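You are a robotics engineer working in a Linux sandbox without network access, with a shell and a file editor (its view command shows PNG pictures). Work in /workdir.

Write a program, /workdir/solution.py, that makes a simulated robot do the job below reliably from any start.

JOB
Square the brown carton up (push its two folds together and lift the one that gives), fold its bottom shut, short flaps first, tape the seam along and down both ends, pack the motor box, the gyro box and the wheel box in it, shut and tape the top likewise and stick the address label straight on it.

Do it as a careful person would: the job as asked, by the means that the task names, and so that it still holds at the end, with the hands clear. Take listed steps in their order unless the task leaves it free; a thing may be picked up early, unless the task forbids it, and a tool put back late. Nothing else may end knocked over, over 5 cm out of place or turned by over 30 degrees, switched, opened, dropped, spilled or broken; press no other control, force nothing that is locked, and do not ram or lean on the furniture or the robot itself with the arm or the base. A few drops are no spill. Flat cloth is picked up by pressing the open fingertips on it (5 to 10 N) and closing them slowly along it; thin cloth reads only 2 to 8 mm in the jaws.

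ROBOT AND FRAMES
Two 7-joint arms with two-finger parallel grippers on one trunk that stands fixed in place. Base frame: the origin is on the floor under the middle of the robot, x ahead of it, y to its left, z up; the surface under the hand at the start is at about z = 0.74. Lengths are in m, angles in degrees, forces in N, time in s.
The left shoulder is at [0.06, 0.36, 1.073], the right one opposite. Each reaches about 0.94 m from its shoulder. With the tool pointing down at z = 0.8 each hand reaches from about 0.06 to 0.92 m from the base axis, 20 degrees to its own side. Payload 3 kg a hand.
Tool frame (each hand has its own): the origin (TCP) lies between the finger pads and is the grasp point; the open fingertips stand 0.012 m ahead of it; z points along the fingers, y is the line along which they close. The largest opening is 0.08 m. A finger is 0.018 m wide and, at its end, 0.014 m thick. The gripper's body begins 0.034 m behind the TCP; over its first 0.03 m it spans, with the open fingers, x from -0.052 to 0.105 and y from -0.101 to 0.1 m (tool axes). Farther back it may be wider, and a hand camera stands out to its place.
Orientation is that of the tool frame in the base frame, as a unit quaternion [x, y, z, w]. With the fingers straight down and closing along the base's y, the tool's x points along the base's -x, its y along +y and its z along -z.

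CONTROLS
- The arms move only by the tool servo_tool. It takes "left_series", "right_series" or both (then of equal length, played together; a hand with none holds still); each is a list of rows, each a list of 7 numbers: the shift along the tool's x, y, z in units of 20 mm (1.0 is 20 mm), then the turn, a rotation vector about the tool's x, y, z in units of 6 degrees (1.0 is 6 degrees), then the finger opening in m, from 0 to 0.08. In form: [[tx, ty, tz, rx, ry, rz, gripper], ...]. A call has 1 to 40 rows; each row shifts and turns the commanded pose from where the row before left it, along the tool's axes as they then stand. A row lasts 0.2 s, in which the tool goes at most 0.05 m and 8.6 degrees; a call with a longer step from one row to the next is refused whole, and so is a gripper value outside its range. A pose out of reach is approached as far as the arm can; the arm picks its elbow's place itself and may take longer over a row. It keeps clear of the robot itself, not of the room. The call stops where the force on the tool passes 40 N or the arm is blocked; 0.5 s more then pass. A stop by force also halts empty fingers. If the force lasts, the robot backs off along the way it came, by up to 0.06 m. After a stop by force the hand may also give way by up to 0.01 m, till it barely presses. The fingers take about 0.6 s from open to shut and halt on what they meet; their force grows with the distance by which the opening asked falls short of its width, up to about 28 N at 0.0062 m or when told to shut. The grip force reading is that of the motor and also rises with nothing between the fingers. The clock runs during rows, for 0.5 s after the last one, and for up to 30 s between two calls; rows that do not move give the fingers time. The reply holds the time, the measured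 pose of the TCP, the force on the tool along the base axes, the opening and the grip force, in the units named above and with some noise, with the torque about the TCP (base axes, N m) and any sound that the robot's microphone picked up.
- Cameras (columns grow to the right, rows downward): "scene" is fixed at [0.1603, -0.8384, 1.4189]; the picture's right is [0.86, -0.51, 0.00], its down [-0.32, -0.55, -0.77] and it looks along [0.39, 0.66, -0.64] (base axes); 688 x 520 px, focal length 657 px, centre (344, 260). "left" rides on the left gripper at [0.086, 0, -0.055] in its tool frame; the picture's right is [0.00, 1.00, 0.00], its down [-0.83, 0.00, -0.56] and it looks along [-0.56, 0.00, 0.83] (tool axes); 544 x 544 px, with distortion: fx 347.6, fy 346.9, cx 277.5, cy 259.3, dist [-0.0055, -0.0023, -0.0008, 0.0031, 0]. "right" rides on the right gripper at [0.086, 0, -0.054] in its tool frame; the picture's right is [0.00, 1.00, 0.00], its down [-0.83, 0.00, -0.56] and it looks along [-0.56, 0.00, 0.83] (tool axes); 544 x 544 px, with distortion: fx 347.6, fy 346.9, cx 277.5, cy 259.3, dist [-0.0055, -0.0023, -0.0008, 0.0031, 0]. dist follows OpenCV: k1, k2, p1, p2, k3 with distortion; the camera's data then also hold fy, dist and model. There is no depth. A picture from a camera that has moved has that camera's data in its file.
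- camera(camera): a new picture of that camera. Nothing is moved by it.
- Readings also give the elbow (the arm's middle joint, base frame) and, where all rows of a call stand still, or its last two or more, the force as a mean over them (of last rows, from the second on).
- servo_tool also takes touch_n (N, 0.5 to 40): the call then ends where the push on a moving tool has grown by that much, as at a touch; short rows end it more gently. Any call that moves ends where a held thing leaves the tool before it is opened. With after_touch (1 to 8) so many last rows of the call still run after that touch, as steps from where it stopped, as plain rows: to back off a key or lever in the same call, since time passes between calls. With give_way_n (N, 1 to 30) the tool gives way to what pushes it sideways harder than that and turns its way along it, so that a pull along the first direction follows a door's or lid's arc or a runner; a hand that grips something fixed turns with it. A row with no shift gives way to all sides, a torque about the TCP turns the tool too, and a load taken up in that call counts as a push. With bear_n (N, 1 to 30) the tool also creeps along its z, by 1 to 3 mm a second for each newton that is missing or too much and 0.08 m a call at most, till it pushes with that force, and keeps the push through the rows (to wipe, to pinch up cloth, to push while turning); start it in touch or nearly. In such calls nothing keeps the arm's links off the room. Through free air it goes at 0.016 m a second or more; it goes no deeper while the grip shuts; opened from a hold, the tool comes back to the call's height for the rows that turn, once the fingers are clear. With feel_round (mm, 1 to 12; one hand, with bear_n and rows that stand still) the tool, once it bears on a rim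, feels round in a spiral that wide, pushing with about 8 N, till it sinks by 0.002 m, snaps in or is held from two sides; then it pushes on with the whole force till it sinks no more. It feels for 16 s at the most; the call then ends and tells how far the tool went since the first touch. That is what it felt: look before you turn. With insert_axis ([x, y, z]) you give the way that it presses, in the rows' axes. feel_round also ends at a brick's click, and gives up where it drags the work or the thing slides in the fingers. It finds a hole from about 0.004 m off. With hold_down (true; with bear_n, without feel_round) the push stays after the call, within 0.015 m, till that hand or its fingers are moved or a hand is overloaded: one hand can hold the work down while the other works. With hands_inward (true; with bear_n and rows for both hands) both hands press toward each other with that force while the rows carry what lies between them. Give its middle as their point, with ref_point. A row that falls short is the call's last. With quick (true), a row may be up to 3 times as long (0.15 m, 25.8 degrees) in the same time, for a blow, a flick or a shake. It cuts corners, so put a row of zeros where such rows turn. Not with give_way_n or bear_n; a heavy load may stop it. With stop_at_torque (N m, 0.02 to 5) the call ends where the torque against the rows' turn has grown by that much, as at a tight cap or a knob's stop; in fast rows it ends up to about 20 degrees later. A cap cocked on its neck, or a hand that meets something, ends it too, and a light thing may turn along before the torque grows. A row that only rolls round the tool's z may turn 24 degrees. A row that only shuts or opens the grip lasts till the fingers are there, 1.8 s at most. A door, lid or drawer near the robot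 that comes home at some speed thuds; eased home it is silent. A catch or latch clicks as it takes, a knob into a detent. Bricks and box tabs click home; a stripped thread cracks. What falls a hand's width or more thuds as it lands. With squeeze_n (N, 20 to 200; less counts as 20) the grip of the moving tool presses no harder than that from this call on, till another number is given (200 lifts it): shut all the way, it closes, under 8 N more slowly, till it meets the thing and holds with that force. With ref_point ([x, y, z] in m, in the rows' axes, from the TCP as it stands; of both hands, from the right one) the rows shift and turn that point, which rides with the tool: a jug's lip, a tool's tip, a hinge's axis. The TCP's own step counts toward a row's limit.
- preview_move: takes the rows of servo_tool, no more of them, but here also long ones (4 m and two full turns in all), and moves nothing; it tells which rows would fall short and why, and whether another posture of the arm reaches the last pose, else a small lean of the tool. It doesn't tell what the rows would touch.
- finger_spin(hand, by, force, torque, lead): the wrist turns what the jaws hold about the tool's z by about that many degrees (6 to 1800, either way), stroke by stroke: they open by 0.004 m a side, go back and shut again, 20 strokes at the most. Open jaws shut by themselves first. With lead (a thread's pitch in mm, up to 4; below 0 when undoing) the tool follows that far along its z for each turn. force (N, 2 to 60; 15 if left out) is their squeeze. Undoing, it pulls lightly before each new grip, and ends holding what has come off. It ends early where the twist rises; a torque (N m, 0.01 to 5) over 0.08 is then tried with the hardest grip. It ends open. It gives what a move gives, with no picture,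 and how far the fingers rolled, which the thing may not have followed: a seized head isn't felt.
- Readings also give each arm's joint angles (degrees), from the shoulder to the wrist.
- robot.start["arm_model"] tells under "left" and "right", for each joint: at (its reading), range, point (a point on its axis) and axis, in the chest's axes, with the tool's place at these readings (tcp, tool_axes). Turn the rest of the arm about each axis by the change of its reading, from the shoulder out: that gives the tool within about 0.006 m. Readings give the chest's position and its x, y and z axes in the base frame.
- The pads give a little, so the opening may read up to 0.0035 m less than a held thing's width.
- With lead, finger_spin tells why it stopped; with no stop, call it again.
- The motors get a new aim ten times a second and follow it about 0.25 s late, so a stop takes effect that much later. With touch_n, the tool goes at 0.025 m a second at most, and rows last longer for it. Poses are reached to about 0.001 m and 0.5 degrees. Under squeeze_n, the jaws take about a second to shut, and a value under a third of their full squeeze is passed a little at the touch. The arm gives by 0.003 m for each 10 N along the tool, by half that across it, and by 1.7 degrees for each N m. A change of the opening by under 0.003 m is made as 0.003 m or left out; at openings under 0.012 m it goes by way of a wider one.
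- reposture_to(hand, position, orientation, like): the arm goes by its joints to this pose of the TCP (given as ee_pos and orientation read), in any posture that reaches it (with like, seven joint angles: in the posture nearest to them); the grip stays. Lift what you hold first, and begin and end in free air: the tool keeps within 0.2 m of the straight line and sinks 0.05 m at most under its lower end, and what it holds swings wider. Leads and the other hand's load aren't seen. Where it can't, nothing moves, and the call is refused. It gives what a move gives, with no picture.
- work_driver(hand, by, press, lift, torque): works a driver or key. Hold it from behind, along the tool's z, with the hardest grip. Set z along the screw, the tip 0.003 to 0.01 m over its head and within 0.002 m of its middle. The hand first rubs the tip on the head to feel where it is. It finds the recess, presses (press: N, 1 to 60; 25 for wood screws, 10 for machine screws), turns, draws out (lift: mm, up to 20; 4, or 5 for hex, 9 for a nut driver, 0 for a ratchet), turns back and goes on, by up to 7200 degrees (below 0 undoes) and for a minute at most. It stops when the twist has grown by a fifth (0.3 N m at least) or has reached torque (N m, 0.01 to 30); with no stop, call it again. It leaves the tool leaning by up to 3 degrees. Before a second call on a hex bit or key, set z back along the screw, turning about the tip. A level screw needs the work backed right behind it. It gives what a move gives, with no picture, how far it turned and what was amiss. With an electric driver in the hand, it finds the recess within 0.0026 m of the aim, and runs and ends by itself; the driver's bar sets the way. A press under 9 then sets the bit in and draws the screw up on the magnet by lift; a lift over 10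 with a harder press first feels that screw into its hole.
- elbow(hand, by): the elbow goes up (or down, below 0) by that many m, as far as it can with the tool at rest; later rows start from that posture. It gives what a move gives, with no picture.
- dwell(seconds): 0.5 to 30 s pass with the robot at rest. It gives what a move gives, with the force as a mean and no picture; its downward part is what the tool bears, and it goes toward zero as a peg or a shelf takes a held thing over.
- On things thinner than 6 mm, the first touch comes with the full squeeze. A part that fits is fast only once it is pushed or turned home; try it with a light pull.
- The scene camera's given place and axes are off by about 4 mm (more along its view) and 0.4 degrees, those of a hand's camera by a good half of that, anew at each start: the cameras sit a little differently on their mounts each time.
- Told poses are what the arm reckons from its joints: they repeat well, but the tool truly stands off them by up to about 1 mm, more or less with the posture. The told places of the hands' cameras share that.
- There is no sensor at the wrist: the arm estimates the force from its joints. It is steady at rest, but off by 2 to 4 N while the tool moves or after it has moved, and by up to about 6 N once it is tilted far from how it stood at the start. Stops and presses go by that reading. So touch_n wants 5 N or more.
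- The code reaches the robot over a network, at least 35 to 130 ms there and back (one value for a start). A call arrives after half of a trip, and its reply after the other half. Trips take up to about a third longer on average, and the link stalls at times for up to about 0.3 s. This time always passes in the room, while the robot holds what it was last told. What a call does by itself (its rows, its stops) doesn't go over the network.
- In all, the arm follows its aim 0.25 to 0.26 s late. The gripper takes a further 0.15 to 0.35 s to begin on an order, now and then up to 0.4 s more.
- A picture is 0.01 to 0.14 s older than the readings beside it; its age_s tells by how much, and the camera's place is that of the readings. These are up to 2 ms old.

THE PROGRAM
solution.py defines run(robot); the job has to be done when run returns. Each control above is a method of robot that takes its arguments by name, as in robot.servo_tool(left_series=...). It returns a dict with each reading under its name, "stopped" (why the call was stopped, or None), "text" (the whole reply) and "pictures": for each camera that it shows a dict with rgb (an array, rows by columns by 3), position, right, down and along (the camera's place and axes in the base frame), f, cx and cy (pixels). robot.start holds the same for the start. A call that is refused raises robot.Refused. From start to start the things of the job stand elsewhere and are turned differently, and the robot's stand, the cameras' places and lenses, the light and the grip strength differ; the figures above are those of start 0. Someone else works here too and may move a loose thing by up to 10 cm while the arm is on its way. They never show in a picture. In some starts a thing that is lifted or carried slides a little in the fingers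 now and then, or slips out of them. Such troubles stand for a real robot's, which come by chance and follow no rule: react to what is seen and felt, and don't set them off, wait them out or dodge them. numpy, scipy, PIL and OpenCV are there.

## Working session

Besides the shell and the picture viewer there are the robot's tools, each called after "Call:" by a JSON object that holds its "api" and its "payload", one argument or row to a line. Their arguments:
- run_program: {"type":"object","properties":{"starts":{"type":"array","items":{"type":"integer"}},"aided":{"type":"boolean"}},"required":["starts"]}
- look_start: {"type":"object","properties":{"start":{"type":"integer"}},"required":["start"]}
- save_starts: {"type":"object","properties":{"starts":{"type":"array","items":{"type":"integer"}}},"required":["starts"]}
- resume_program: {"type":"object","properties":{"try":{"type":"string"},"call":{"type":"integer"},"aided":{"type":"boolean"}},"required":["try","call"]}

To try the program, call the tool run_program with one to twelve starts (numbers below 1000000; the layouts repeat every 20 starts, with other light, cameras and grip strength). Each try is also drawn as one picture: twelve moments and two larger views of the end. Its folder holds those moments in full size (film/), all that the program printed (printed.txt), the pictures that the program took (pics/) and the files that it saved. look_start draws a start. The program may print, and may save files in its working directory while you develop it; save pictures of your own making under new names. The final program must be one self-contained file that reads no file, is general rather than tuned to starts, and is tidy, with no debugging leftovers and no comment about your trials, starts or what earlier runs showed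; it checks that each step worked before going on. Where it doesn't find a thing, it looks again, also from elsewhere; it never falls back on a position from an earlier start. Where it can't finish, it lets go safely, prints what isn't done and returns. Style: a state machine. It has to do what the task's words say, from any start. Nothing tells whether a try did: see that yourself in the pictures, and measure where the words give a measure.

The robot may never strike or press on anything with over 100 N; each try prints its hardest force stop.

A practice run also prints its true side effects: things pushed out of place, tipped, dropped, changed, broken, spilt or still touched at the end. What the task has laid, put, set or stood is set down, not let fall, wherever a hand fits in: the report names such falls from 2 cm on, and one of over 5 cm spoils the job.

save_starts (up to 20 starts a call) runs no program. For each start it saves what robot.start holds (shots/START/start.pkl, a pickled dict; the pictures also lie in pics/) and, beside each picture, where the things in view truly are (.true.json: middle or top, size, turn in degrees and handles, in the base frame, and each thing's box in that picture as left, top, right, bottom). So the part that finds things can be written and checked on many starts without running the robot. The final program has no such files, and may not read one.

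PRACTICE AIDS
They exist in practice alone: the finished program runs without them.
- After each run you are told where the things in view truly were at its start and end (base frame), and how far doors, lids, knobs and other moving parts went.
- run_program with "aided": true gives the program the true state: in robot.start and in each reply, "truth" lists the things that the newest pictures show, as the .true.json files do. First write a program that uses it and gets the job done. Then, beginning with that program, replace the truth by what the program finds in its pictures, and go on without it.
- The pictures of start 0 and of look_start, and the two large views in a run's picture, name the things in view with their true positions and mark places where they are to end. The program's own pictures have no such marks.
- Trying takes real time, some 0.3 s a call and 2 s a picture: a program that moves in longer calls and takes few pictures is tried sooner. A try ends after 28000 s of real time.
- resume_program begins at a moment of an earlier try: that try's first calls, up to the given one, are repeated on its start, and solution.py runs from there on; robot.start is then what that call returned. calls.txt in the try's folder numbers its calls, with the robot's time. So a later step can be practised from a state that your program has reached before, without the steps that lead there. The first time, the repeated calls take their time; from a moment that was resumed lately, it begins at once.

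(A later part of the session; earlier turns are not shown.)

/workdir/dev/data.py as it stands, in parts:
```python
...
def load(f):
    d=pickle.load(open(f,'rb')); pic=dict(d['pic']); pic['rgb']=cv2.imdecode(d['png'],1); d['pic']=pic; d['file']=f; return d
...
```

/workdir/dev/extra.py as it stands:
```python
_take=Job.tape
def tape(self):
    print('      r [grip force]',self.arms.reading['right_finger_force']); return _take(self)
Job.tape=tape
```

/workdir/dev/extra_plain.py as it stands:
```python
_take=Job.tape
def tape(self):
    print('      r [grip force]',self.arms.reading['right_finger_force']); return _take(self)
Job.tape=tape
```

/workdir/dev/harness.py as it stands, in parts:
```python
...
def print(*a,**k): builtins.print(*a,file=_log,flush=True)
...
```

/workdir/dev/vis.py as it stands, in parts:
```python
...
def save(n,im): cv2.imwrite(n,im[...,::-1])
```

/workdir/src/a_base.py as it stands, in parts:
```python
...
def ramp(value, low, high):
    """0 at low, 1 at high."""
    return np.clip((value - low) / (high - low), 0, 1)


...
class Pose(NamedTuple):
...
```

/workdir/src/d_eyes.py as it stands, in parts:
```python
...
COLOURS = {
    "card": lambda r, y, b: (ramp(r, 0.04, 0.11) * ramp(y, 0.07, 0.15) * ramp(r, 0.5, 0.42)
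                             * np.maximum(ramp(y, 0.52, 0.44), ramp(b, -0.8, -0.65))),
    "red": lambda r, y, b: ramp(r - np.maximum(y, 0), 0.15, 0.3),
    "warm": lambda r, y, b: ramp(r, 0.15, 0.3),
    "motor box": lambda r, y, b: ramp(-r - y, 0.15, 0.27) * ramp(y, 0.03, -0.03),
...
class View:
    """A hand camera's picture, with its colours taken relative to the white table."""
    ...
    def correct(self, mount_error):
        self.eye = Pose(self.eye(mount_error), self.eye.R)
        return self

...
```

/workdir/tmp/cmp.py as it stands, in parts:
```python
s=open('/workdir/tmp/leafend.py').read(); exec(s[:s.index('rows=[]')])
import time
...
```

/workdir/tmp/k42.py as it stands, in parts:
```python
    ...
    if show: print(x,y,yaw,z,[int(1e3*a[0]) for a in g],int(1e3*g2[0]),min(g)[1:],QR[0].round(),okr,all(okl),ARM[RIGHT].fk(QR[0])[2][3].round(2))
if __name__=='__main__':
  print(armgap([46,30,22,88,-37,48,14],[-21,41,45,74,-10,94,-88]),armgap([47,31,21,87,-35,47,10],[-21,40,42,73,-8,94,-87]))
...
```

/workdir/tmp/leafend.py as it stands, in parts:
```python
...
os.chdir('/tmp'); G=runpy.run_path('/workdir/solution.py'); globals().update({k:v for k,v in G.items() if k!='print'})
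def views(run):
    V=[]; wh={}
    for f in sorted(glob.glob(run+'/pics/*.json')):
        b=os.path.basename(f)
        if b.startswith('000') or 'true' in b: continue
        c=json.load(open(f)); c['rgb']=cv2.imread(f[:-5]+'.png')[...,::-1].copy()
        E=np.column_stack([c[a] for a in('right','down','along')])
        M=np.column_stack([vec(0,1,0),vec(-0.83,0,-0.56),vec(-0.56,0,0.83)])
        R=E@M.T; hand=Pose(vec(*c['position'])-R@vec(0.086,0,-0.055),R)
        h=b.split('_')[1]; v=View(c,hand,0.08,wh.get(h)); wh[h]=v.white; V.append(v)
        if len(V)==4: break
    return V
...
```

```bash
cd /workdir; sed -n 322,470p src/f_job.py; cat dev/extra_drop.py; cat dev/drops.sh
```

```text
        finally:
            away = {hand: [arms.aim[hand].shifted(flat.R @ vec(-0.035 * SIDE[hand], 0, 0.025))] for hand in HANDS}
            arms.move(away, step=0.006)
        return self.place_tube

    def place_tube(self):
        self.fallback = self.turn_to_bench if self.carton else self.survey
        tube = self.see_tube()
        self.check(self.shear < 11, "the carton is not square", self.square_again)
        self.done.add("square the carton up")
        self.fallback = self.place_tube
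        goal = self.room.place_to_tip(tube).way[0].shifted(ON_SIDE * Z)
        if apart(tube, goal) < 0.004 and tube.angle_to(goal) < 2 or self.visit > 2:
            return self.stand_up
        self.arms.park()
        self.reach(tube, tube_hold(0.025, 0.06), opening=HOLD_OPENING)
        with self.arms.undone_on_trouble():
            self.work(tube, [tube_hold(0.015)], step=0.02)
            self.work(tube, [tube_hold(-0.004)], step=0.004)
            self.check_clamp()
            self.carry(between([tube, tube.shifted(0.09 * Z), goal.shifted(0.09 * Z)]), tube_hold(-0.004))
            self.check_clamp()
            self.work(goal, [tube_hold(-0.004, 0.012)], step=0.012)
            self.work(goal, [tube_hold(-0.004)], step=0.004)
        self.tube = goal
        self.work(goal, [tube_hold(0.015)], step=0.006)
        self.work(goal, [tube_hold(0.025, 0.06)])
        return self.place_tube

    def stand_up(self):
        tube, goal = self.tube, self.room.place_to_stand().way[0].shifted(ON_FLAPS * Z)
        lifted, stood = tube.shifted(0.12 * Z), goal @ twist(X, -90)
        self.carton, self.flaps, self.fallback = goal @ twist(Z, 180), dict.fromkeys(FLAPS, 0), self.place_tube
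        self.arms.park()
        self.reach(tube.shifted(0.1 * Z), tube_clamp(0.03), opening=CLAMP_OPENING)
        with self.arms.undone_on_trouble():
            self.work(tube, [tube_clamp(0.018)], step=0.025)
            self.work(tube, [tube_clamp(-0.004)], step=0.004)
            self.work(lifted, [tube_clamp(-0.004)], step=0.012)
            self.check_clamp()
            self.carry([lifted.blend(goal.shifted(0.08 * Z), share) @ twist(X, -90 * share) for share in span(0, 1, 1 / 18)],
                       tube_clamp(-0.004))
            self.check_clamp()
            self.work(stood.shifted(0.015 * Z), [tube_clamp(-0.004)], step=0.015)
            self.work(stood, [tube_clamp(-0.004)], step=0.005)
        self.fallback = self.turn_to_bench
        self.work(stood, [tube_clamp(0.018)], step=0.006)
        self.work(stood.shifted(0.15 * Z), [tube_clamp(0.05)])
        self.arms.park()
        return self.turn_to_bench

    def turn_to_bench(self):
        arms, carton = self.arms, self.see_carton()
        bench = self.bench = self.bench or self.room.bench("bottom").way[0].shifted(ON_FLAPS * Z)
        if apart(carton, bench) < 0.012 and carton.angle_to(bench) < 5 or self.visit > 4:
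            return self.fold_short_flaps
        arms.travel({LEFT: PARK[LEFT], RIGHT: carton @ flap_pinch(0.06)}, opening=0.04)
        with arms.undone_on_trouble():
            self.work(carton, [{RIGHT: flap_pinch()}], step=0.02)
            arms.grip(RIGHT, 0)
            self.carry([carton, *between([carton, bench])], {RIGHT: flap_pinch(0.012)})
            self.work(bench, [{RIGHT: flap_pinch()}], step=0.004)
        self.carton = bench
        arms.grip(RIGHT, 0.025)
        self.work(bench, [{RIGHT: flap_pinch(0.07)}])
        return self.turn_to_bench

    # -- states: shutting an end

    def folded(self, *flaps):
        return all(self.flaps[flap] > 25 for flap in flaps)

    def fold_short_flaps(self):
        arms = self.arms
        carton = self.see_carton() if self.end == "top" or self.visit > 1 else self.carton
        arc, way = [(0.005, 0.047), (0.021, 0.036)], [(0.03, 0.023), (0.03, -0.007)]
        if self.end == "bottom":
            way += [(0.026, -0.022), (0.02, -0.03), (0.014, -0.034)]
        arms.park()
        high = carton @ on_short_flaps(-0.018, 0.17 + 0.02 * self.visit)[RIGHT]
        arms.reposture(RIGHT, within_reach(RIGHT, high), ELBOW_OUT)
        self.reach(carton, on_short_flaps(-0.018, 0.1), opening=SHORT_OPENING, height=0)
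        with arms.undone_on_trouble():
            self.work(carton, [on_short_flaps(-0.018, 0.052)], step=0.02)
            self.work(carton, [on_short_flaps(*stop) for stop in arc + way], step=0.005)
        arms.dwell(6)
        self.work(carton, [on_short_flaps(*stop) for stop in way[::-1]], step=0.008)
        self.work(carton, [on_short_flaps(0.03, 0.055), on_short_flaps(-0.01, 0.1)])
        arms.travel({LEFT: PARK[LEFT]}, height=0)
        self.flaps.update(far=60, near=60)
        return self.fold_long_flaps

    def fold_long_flaps(self):
        arms, carton = self.arms, self.see_carton()
        self.check(self.folded("far", "near"), "a short flap stayed up", self.fold_short_flaps)
        first = max(min(self.flaps["left"], self.flaps["right"], 0) - 14, -85)
        over, beside = on_long_flaps(first, 0.08, 0.018), on_long_flaps(first, 0, 0.018 * ramp(first, -40, -70))
        sweep = [on_long_flaps(angle) for angle in span(first - 1, 55, 5)]
        arms.park()
        if self.end == "bottom":
            self.reach(carton, over, opening=0.06)
            self.work(carton, [beside], step=0.02)
            self.work(carton, sweep)
        else:
            self.reach(carton, {LEFT: on_both_short_flaps(0.09), RIGHT: over[RIGHT]}, opening=0.08)
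            self.work(carton, [{LEFT: on_both_short_flaps(-0.004), RIGHT: beside[RIGHT]}], step=0.008)
            self.work(carton, [{RIGHT: beat[RIGHT]} for beat in sweep])
            way = on_both_short_flaps(0.08).shifted(0.07 * Y), over[LEFT], beside[LEFT]
            self.work(carton, [{LEFT: pose} for pose in way], step=0.015)
            self.work(carton, [{LEFT: beat[LEFT]} for beat in sweep])
        self.flaps.update(left=50, right=50)
        self.work(carton, [on_long_flaps(angle) for angle in span(55, 92, 5)])
        arms.dwell(4)
        self.work(carton, [on_long_flaps(angle) for angle in span(92, 30, 10)] + [on_long_flaps(25, 0.08)])
        return self.hold_shut

    # -- states: taping an end

    def hold_shut(self):
        """Holds the long flaps down with the left hand, and looks where that has left the carton."""
        self.flaps.update(left=50, right=50)
        arms, carton = self.arms, self.see_carton()
        self.check(self.folded("left", "right"), "a long flap stayed up", self.fold_long_flaps)
        arms.park()
        self.reach(carton, {LEFT: across_seam(0.08), RIGHT: across_far_end(0.08)}, opening=0.06)
        self.work(carton, [{RIGHT: across_far_end(-0.004)}], step=0.007)
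        self.work(carton, [{LEFT: across_seam(-0.012)}], step=0.007)
        view, = self.look({RIGHT: from_the_right(carton)})
        for part in hand_parts(arms.gap(LEFT)):
            view.hide(arms.pose(LEFT)(corners(*part)))
        seen, flaps = find_carton([view], carton, dict.fromkeys(FLAPS, 90))
        self.carton = seen if apart(carton, seen) > 0.009 or carton.angle_to(seen) > 4 else carton.blend(seen, 0.3)
        expect(min(flaps.values()) > 70, "the flaps are not held shut")
        self.done.add(f"fold the {self.end} shut")
        return self.take_gun

    def take_gun(self):
        arms, room = self.arms, self.room
        room.gun = self.see(RIGHT, GUN, room.gun)
        arms.travel({RIGHT: (room.gun @ GUN_GRIP).shifted(0.07 * Z)}, opening=GUN_OPENING)
        room.gun = find_again([self.picture(RIGHT)], GUN, room.gun)
        room.gun_away, self.fallback = True, self.put_gun_back
        with arms.undone_on_trouble():
            arms.move({RIGHT: [room.gun @ GUN_GRIP]}, step=0.01)
            arms.grip(RIGHT, 0, squeeze_n=FULL_SQUEEZE)
            expect(0.017 < arms.gap(RIGHT) < 0.027, "the tape gun was missed")
            arms.move({RIGHT: gun_raised(room.gun, GUN_GRIP)}, step=0.02)
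        return self.tape

TRIALS=[0]; SEED=int(open('/workdir/dev/seed').read()); RNG=np.random.default_rng(SEED); HOME=[None]; NTR=4
_ct=Job.check_tape
def check_tape(self):
    if TRIALS[0]>=NTR: return None
    if HOME[0] is not None: self.room.gun_true=None
    self.hold_shut(); self.take_gun(); return self.put_gun_back
Job.check_tape=check_tape
_pgb=Job.put_gun_back
def put_gun_back(self):
    A=self.arms
    if A.holds(RIGHT):
        TRIALS[0]+=1; self.visits.clear(); self.troubles.clear()
        pass
        a=gun_raised(self.room.gun,GUN_GRIP)[-1]; b=(self.carton@gun_at(RNG.uniform(-0.08,0.1),LID+0.07,0)@GUN_GRIP).shifted(-RNG.uniform(0.1,0.18)*self.carton.R[:,1])
        u=RNG.uniform(0.15,1); P=a.blend(b,u); P=Pose(P.p+vec(*RNG.uniform(-0.02,0.02,2),0.02),P.R@turned(Z,RNG.uniform(-35,35))@turned(Y,RNG.uniform(-10,20)))
        try: A.travel({RIGHT:P},height=1.1)
        except OutOfReach: pass
        A.opening[RIGHT]=0.08
        try: A.shift([RIGHT],vec(*RNG.uniform(-0.06,0.06,2),0.03),step=0.02)
        except Trouble: pass
        A.dwell(2); print('#### DROP',TRIALS[0],'u=%.2f'%u,'home',self.room.gun.p,round(self.room.gun.yaw))
    return _pgb(self)
Job.put_gun_back=put_gun_back
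_dg=Job.drag_gun
def drag_gun(self,*a):
    o=self.arms.order
    def order(c,**k):
        o(c,**k); L=self.arms.reading; print('      drag',self.robot.n,[x for x in k if 'series' not in x],np.round(L['right_ee_pos'],4),np.round(L['right_ft_force']),(L['stopped'] or '')[:90])
    self.arms.order=order
    try: _dg(self,*a)
    finally: del self.arms.order
Job.drag_gun=drag_gun
def inhand(self,tag):
    self.robot.keep=False; T={t['name']:t for c in('right','scene') for t in self.robot.camera(camera=c).get('truth',[])}; self.robot.keep=True
    g=T.get('red tape gun'); H=self.arms.pose(RIGHT)
    if g:
        a,b=H.inverse()(g['centre']),H.inverse()(g['handles'][0]); d=vec(*g['centre'])-vec(*g['handles'][0])
        print('     ',tag,'handle pt',np.round(1e3*b),'dist %.1f'%(1e3*np.linalg.norm(b)),'centre',np.round(1e3*a),'world dir',np.round(unit(d),2),'gap %.1f F %.1f z %.3f'%(1e3*self.arms.gap(RIGHT),self.arms.reading['right_finger_force'],H.p[2]))
    else: print('     ',tag,'unseen')
def watched(f):
    def g(self,*a):
        o=self.arms.order
        def order(c,**k):
            o(c,**k)
            if self.arms.holds(RIGHT): inhand(self,'%d'%self.robot.n)
        self.arms.order=order
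        try: f(self,*a)
        finally: del self.arms.order
    return g
Job.lift_gun=watched(Job.lift_gun); Job.lay_gun_down=watched(Job.lay_gun_down)
#!/bin/bash
grep -v "^ *[lr] \[\|votes\|was not found q\|^ *[0-9]* t=\|carton at\|^== \|tape gun at\|SOUND\|in hand" /workdir/runs/$1*/log.txt | cut -c1-${2:-190}
```

```bash
cd /workdir; sed -n 470,494p src/f_job.py; python3 - <<'P'
from PIL import Image
import glob,pickle
for r in ('138_start224','164_start354'):
    for f in sorted(glob.glob(f'/workdir/runs/{r}/data/*find_gun*.pkl'))[-3:]:
        d=pickle.load(open(f,'rb')); print(f[-40:],d['T'].get('red tape gun'))
fs=sorted(glob.glob('/workdir/runs/138_start224/pics/*.png'))[-7:-1]
ims=[Image.open(f).convert('RGB').resize((500,500)) for f in fs]
m=Image.new('RGB',(1500,1000))
for i,im in enumerate(ims): m.paste(im,(500*(i%3),500*(i//3)))
m.save('/workdir/tmp/m.png')
P
grep -n "def above" -A10 src/*.py; grep -n "def viewpoint" -A8 src/*.py; grep -n "def find_gun_grip" -A16 src/d_eyes.py
```

```text
    def tape(self):
        arms, carton = self.arms, self.carton
        self.fallback = self.put_gun_back
        start = (LENGTH + BOARD + 0.03, LID + 0.06, 10)
        arms.travel({RIGHT: (carton @ gun_at(0.08, LID + 0.07, 0) @ GUN_GRIP).shifted(-0.18 * carton.R[:, 1])}, height=1.1)
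        arms.move({RIGHT: [carton @ gun_at(*start) @ GUN_GRIP]}, step=0.03)
        grip = find_gun_grip(self.picture(RIGHT))
        expect(grip.angle_to(GUN_GRIP) < 7, "the tape gun has tipped in the fingers")
        roller = Roller(arms, carton, grip, start)
        try:
            self.roll_tape_on(roller)
        finally:
            roller.leave()
        return self.put_gun_back

    def roll_tape_on(self, roller):
        """Up the far end, along the seam and down the near end, while the left hand holds the carton."""
        carton, end, top = self.carton, LENGTH + BOARD, LID
        roller.go((end + 0.028, top - TAIL, FAR_LEAN))
        roller.roll_on_wall(end + ROLLER_RADIUS, top - TAIL, top - 0.026, FAR_LEAN)
        roller.go((end + ROLLER_RADIUS, top - 0.003, 10, roller.lever + 2))
        roller.slid += CREEP * roller.lever
        roller.go((end + ROLLER_RADIUS, top, 12, 3), (end + 0.007, top + 0.013, 15))
        roller.climb(end - 0.009)
138_start224/data/244_find_gun_right.pkl None
/138_start224/data/247_find_gun_left.pkl None
138_start224/data/249_find_gun_right.pkl None
164_start354/data/540_find_gun_right.pkl {'name': 'red tape gun', 'centre': [0.584, -0.293, 0.821], 'size': [0.307, 0.125, 0.058], 'yaw': -43.0, 'tilt': 135, 'foot_top_z': [0.687, 0.955], 'handles': [[0.542, -0.233, 0.881]]}
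/164_start354/data/543_find_gun_left.pkl {'name': 'red tape gun', 'centre': [0.584, -0.293, 0.821], 'size': [0.307, 0.125, 0.058], 'yaw': -43.0, 'tilt': 135, 'foot_top_z': [0.687, 0.955], 'handles': [[0.542, -0.233, 0.881]]}
164_start354/data/545_find_gun_right.pkl {'name': 'red tape gun', 'centre': [0.584, -0.293, 0.821], 'size': [0.307, 0.125, 0.058], 'yaw': -43.0, 'tilt': 135, 'foot_top_z': [0.687, 0.955], 'handles': [[0.542, -0.233, 0.881]]}
src/c_moves.py:248:def above(point, attempt=0):
src/c_moves.py-249-    """A viewpoint over that point of the table; each further attempt looks from elsewhere."""
src/c_moves.py-250-    bearing, elevation = ((180, 76), (150, 68), (210, 68))[attempt % 3]
src/c_moves.py-251-    return viewpoint(vec(np.clip(point[0], 0.42, 0.7), point[1], TABLE), bearing, elevation, 0.42)
src/c_moves.py-252-
src/c_moves.py-253-
src/c_moves.py-254-def around(pose, attempt=0):
src/c_moves.py-255-    """Viewpoints for both hands, across opposite corners of the carton."""
src/c_moves.py-256-    bearing = 65 + wrap(pose.yaw - 15, 90) + (0, -18, 18)[attempt % 3]
src/c_moves.py-257-    return {hand: viewpoint(pose.p, bearing - 180 * (hand == RIGHT), 48, 0.33 + 0.03 * (attempt > 0)) for hand in HANDS}
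src/c_moves.py-258-
src/c_moves.py:230:def viewpoint(target, bearing, elevation, distance):
src/c_moves.py-231-    """The hand whose camera sees the target from that bearing, clear of its own fingers."""
src/c_moves.py-232-    back = vec(cos(bearing), sin(bearing), 0)
src/c_moves.py-233-    eye = target + distance * (back * cos(elevation) + Z * sin(elevation))
src/c_moves.py-234-    along = -back * cos(elevation - 8) - Z * sin(elevation - 8)
src/c_moves.py-235-    return Pose(eye, axes(along, np.cross(back, Z))) @ CAMERA.inverse()
src/c_moves.py-236-
src/c_moves.py-237-
src/c_moves.py-238-def on_label(x, z, pitch):
428:def find_gun_grip(view):
429-    """The hand's pose in the frame of the gun, by the well-lit part of the handle."""
430-    view.hide(view.hand(corners((-0.06, -0.04, -0.012), (0.022, 0.04, -0.012))))
431-    grip = GUN_GRIP @ Pose(ORIGIN, find_slip(view, "red", GUN_GRIP.inverse()(HANDLE), [Y]).R.T)
432-    return grip if grip.angle_to(GUN_GRIP) > 1.5 else GUN_GRIP
433-
434-
435-def tape_shows(views, face, xs):
436-    """Whether, at each of those x, the middle of a face differs in colour from its two sides in one of the views."""
437-    strips = [np.linspace(y - 0.009, y + 0.009, 9) for y in (-0.046, 0, 0.046)]
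438-    points = face(plane(xs, np.concatenate(strips)))
439-    contrasts = []
440-    for view in views:
441-        tones = np.array([view.sample(image, points) for image in (view.red, view.yellow / 2)])
442-        contrasts.append(np.hypot(*np.median(tones.reshape(2, -1, 3, 9), 3) @ vec(-0.5, 1, -0.5)))
443-    return (np.array(contrasts) > 0.022).any(0).all()
444-
```

View /workdir/tmp/m.png

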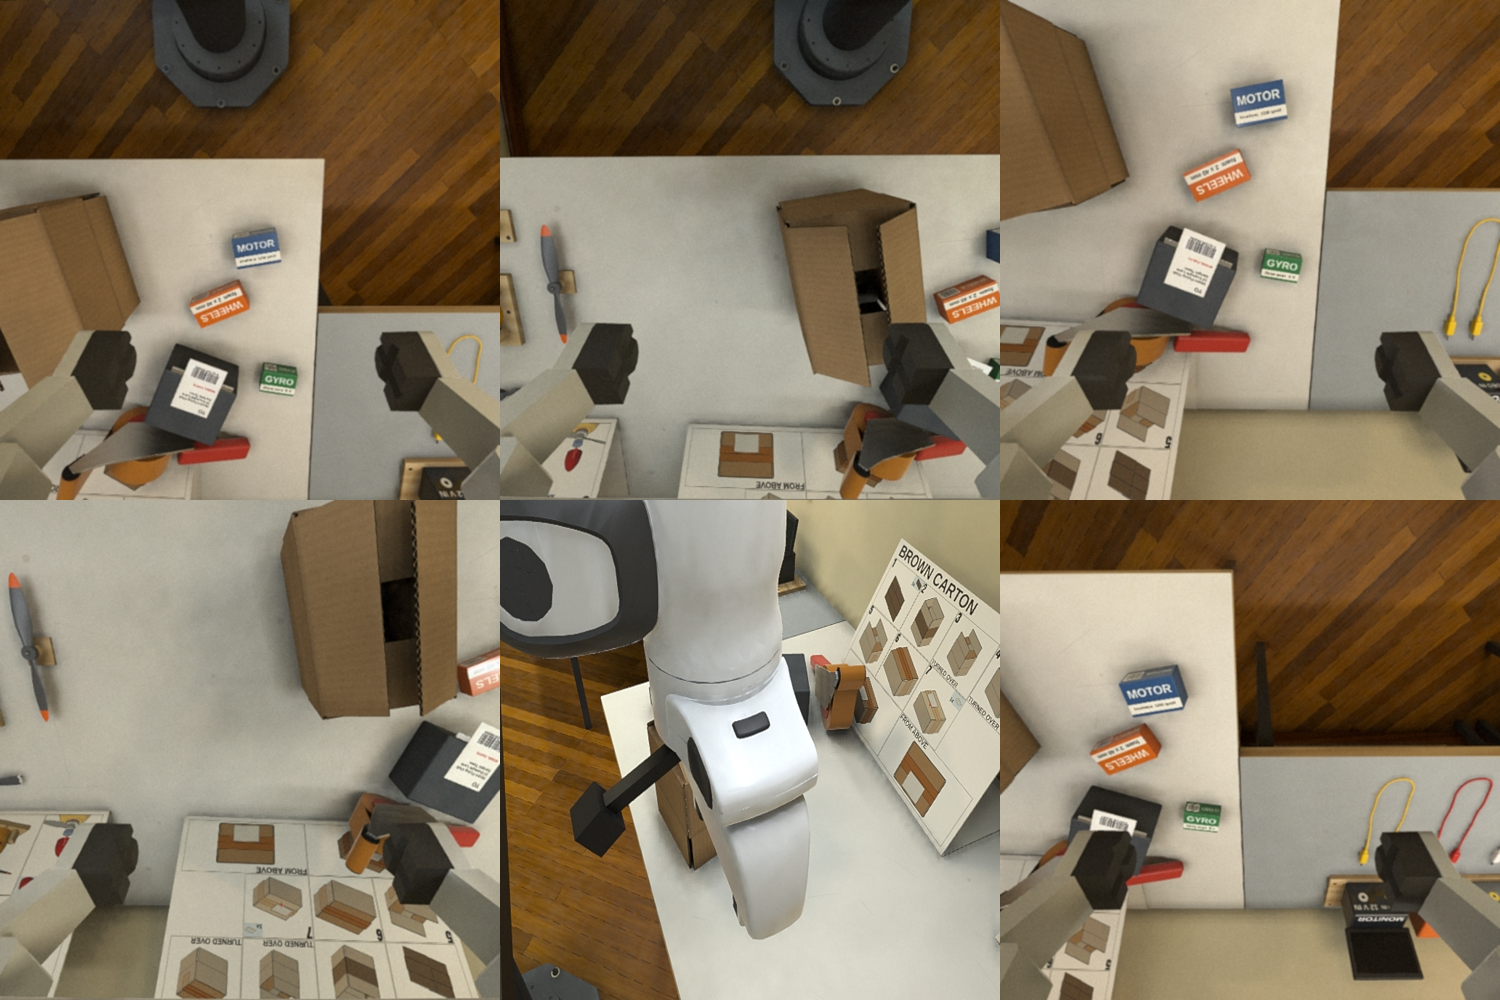

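```bash
cd /workdir; for f in runs/1[0-9][0-9]_start*/log.txt; do grep -B2 -A1 -E "^(take_gun|tape|put_gun_back): a thing has slipped" $f | grep -E "STOP|^(take|tape|put)| t=" | sed -E 's/stopped in //; s/\(right hand.*//; s/: a thing.*//; s/.* r(\[[^]]*\]).*(\| C [^t]*).*/r\1 \2/' | tr '\n' ' ' | sed "s|^|$(dirname $f | cut -c6-) |"; echo; done | grep -v '^$' | cut -c1-330 | head -40
cat > tmp/tones.py <<'P'
s=open('/workdir/tmp/leafend.py').read(); exec(s[:s.index('def views')])
import pickle
def load(f):
    d=pickle.load(open(f,'rb')); pic=dict(d['pic']); pic['rgb']=cv2.imdecode(d['png'],1)
    v=View(pic,Pose(*d['hand']),d['gap'],d['white']); v.correct(d['err']); v.rgb=pic['rgb']; v.T=d['T']; return v
if __name__=='__main__':
    rows=[]
    for f in ['164_start354/data/540_find_gun_right.pkl','164_start354/data/236_find_gun_right.pkl']+[sorted(glob.glob('/workdir/runs/%s/data/*find_gun_right.pkl'%r))[k][14:] for r,k in(('138_start229',2),('146_start323',2))]:
        try: v=load('/workdir/runs/'+f)
        except OSError: continue
        g=lambda a:cv2.cvtColor(np.clip(a*255,0,255).astype(np.uint8),cv2.COLOR_GRAY2BGR)
        tape=ramp(v.red+v.yellow,0.75,0.9)*ramp(v.red,0.2,0.3)
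        rows.append(np.hstack([v.rgb[...,::-1],g(COLOURS['red'](v.red,v.yellow,v.bright)),g(tape),g((v.red+v.yellow)/1.5)]))
    cv2.imwrite('/workdir/tmp/m.png',cv2.resize(np.vstack(rows),None,fx=0.66,fy=0.66,interpolation=cv2.INTER_AREA))
P
OMP_NUM_THREADS=1 python3 tmp/tones.py
```

```text
100_start63    STOP 246 row 23  put_gun_back r[0.373 -0.582 1.099] | C [0.522, -0.166, 0.853] yaw -163.0  
100_start68    STOP 194 row 22  put_gun_back r[0.559 -0.510 1.117] | C [0.526, -0.107, 0.853] yaw -168.0  
100_start81    STOP 172 row 19  tape r[0.597 -0.536 1.121] | C [0.548, -0.202, 0.853] yaw -166.0  
105_start93    STOP 189 row 8  put_gun_back r[0.529 -0.417 1.142] | C [0.523, -0.102, 0.853] yaw -169.0  
111_start93    STOP 189 row 8  put_gun_back r[0.532 -0.413 1.143] | C [0.523, -0.101, 0.853] yaw -169.0  
114_start100    STOP 346 row 7  put_gun_back == put_gun_back call 348 t=648 
115_start102    STOP 166 row 10  take_gun r[0.575 -0.453 0.844] | C [0.486, -0.035, 0.853] yaw -158.0  
115_start107    STOP 154 row 9  take_gun r[0.502 -0.492 0.839] | C [0.502, -0.085, 0.853] yaw -161.0  
115_start109    STOP 457 row 16  put_gun_back r[0.493 -0.375 1.100] | C [0.449, -0.001, 0.786] yaw 25.0  
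135_start120 == put_gun_back call 225 t=463    STOP 226 row 27  put_gun_back r[0.484 -0.619 0.942] | C [0.505, -0.194, 0.853] yaw -154.0  
138_start224    STOP 166 row 7  tape r[0.740 -0.124 1.126] | C [0.542, -0.102, 0.853] yaw -167.0  
138_start229    STOP 523 row 18  put_gun_back r[0.500 -0.380 1.099] | C [0.449, -0.002, 0.786] yaw 24.0  
138_start233    STOP 423 row 15  put_gun_back r[0.455 -0.517 1.099] | C [0.454, -0.102, 0.786] yaw 23.0  
145_start260    STOP 450 row 18  put_gun_back r[0.509 -0.559 0.806] | C [0.453, -0.205, 0.786] yaw 29.0  
146_start323    STOP 217 row 17  put_gun_back r[0.454 -0.541 1.120] | C [0.565, -0.237, 0.853] yaw -173.0  
147_start282    STOP 374 row 4  tape r[0.650 -0.174 1.069] | C [0.459, -0.073, 0.786] yaw 17.0  
164_start354    STOP 177 row 14  tape r[0.501 -0.373 1.117] | C [0.481, -0.045, 0.853] yaw -159.0     STOP 319 row 9  take_gun r[0.456 -0.417 0.841] | C [0.483, -0.047, 0.853] yaw -159.0     STOP 461 row 12  tape r[0.490 -0.390 1.112] | C [0.484, -0.048, 0.853] yaw -160.0  
```

View /workdir/tmp/m.png

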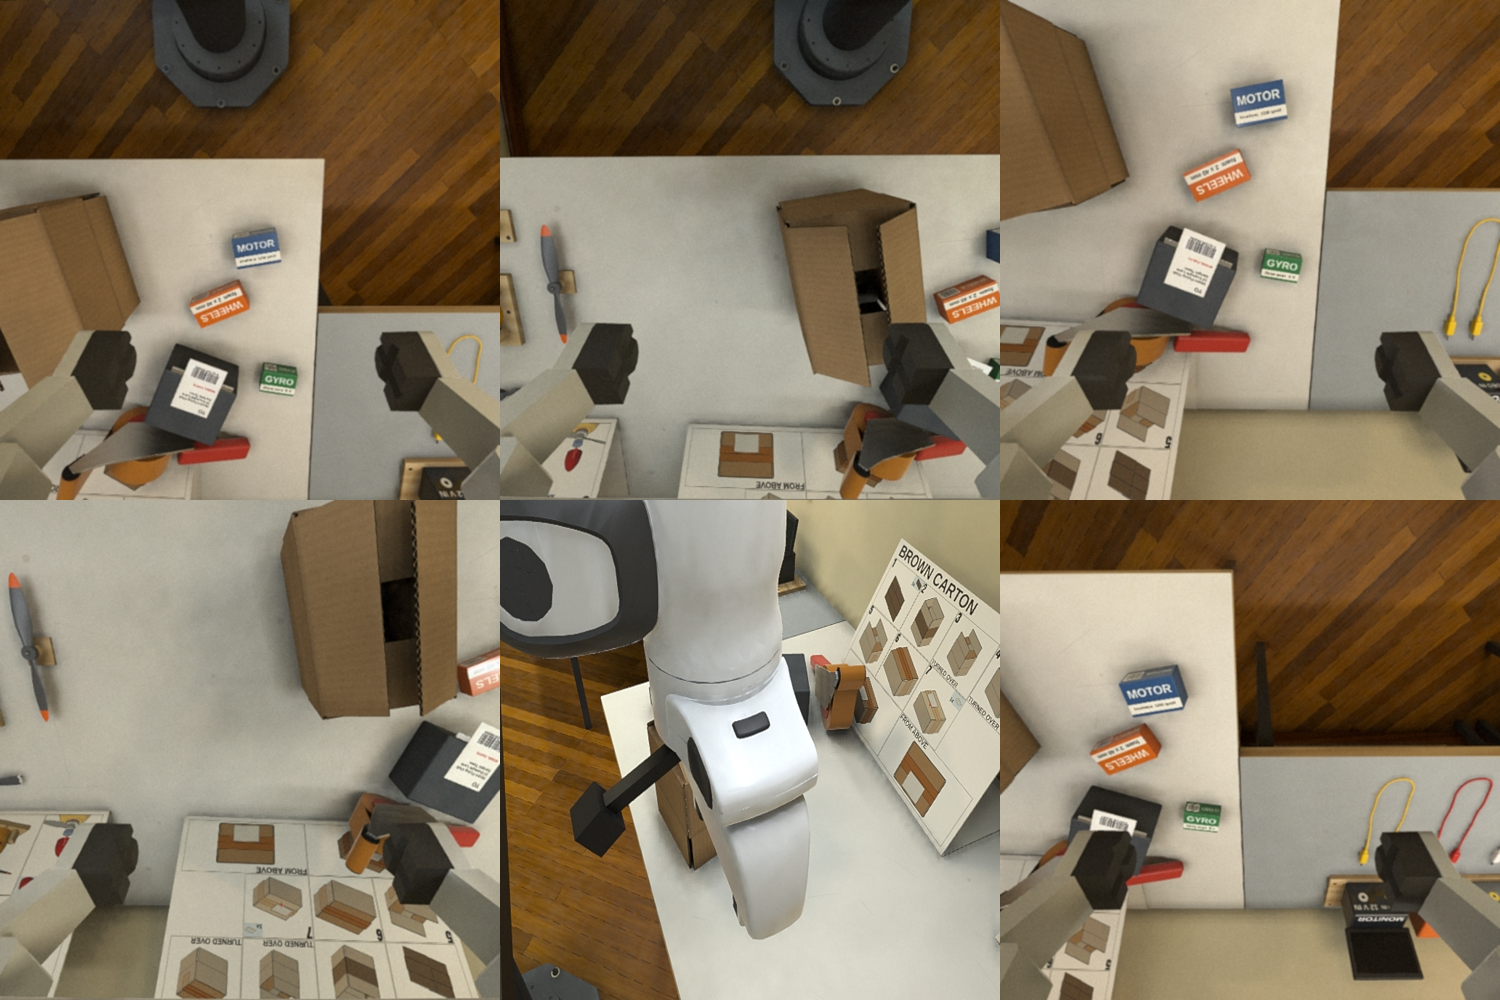

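```bash
cd /workdir; cat dev/final.sh; cp dev/extra_plain.py dev/extra.py; rm -f dev/hint; bash dev/final.sh; wc -l solution.py src/*.py
```

```text
#!/bin/bash
cd /workdir; cat src/a_base.py src/b_arms.py src/c_moves.py src/d_eyes.py src/e_room.py src/f_job.py > solution.py
OMP_NUM_THREADS=1 python3 -c "import runpy,os; os.chdir('/tmp'); runpy.run_path('/workdir/solution.py')" || echo BUILD BROKEN
python3 - <<'P'
import ast,collections,re
s=open('/workdir/solution.py').read(); t=ast.parse(s); used=collections.Counter(); defs=[]
for n in ast.walk(t):
    if isinstance(n,ast.Name) and isinstance(n.ctx,ast.Load): used[n.id]+=1
    if isinstance(n,ast.Attribute) and isinstance(n.ctx,ast.Load): used[n.attr]+=1
    if isinstance(n,(ast.FunctionDef,ast.ClassDef)): defs.append(n.name)
    if isinstance(n,ast.Name) and isinstance(n.ctx,ast.Store): defs.append(n.id)
    if isinstance(n,ast.Attribute) and isinstance(n.ctx,ast.Store): defs.append(n.attr)
    if isinstance(n,ast.alias): defs.append(n.asname or n.name)
print('unused:',sorted({d for d in defs if not used[d] and not d.startswith('_')}))
for n in ast.walk(t):
    if isinstance(n,ast.FunctionDef):
        loads={m.id for m in ast.walk(n) if isinstance(m,ast.Name) and isinstance(m.ctx,ast.Load)}
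        st={m.id for m in ast.walk(n) if isinstance(m,ast.Name) and isinstance(m.ctx,ast.Store)}|{a.arg for a in n.args.args}
        u=st-loads-{'_','self'}
        if u: print('unused in',n.name,u)
L=s.split('\n'); print(len(L),'lines; longest',max(map(len,L)),'; over 130:',sum(len(l)>130 for l in L))
P
unused: []
2256 lines; longest 127 ; over 130: 0
  2255 solution.py
   180 src/a_base.py
   242 src/b_arms.py
   271 src/c_moves.py
   450 src/d_eyes.py
   357 src/e_room.py
   755 src/f_job.py
  4510 total
```

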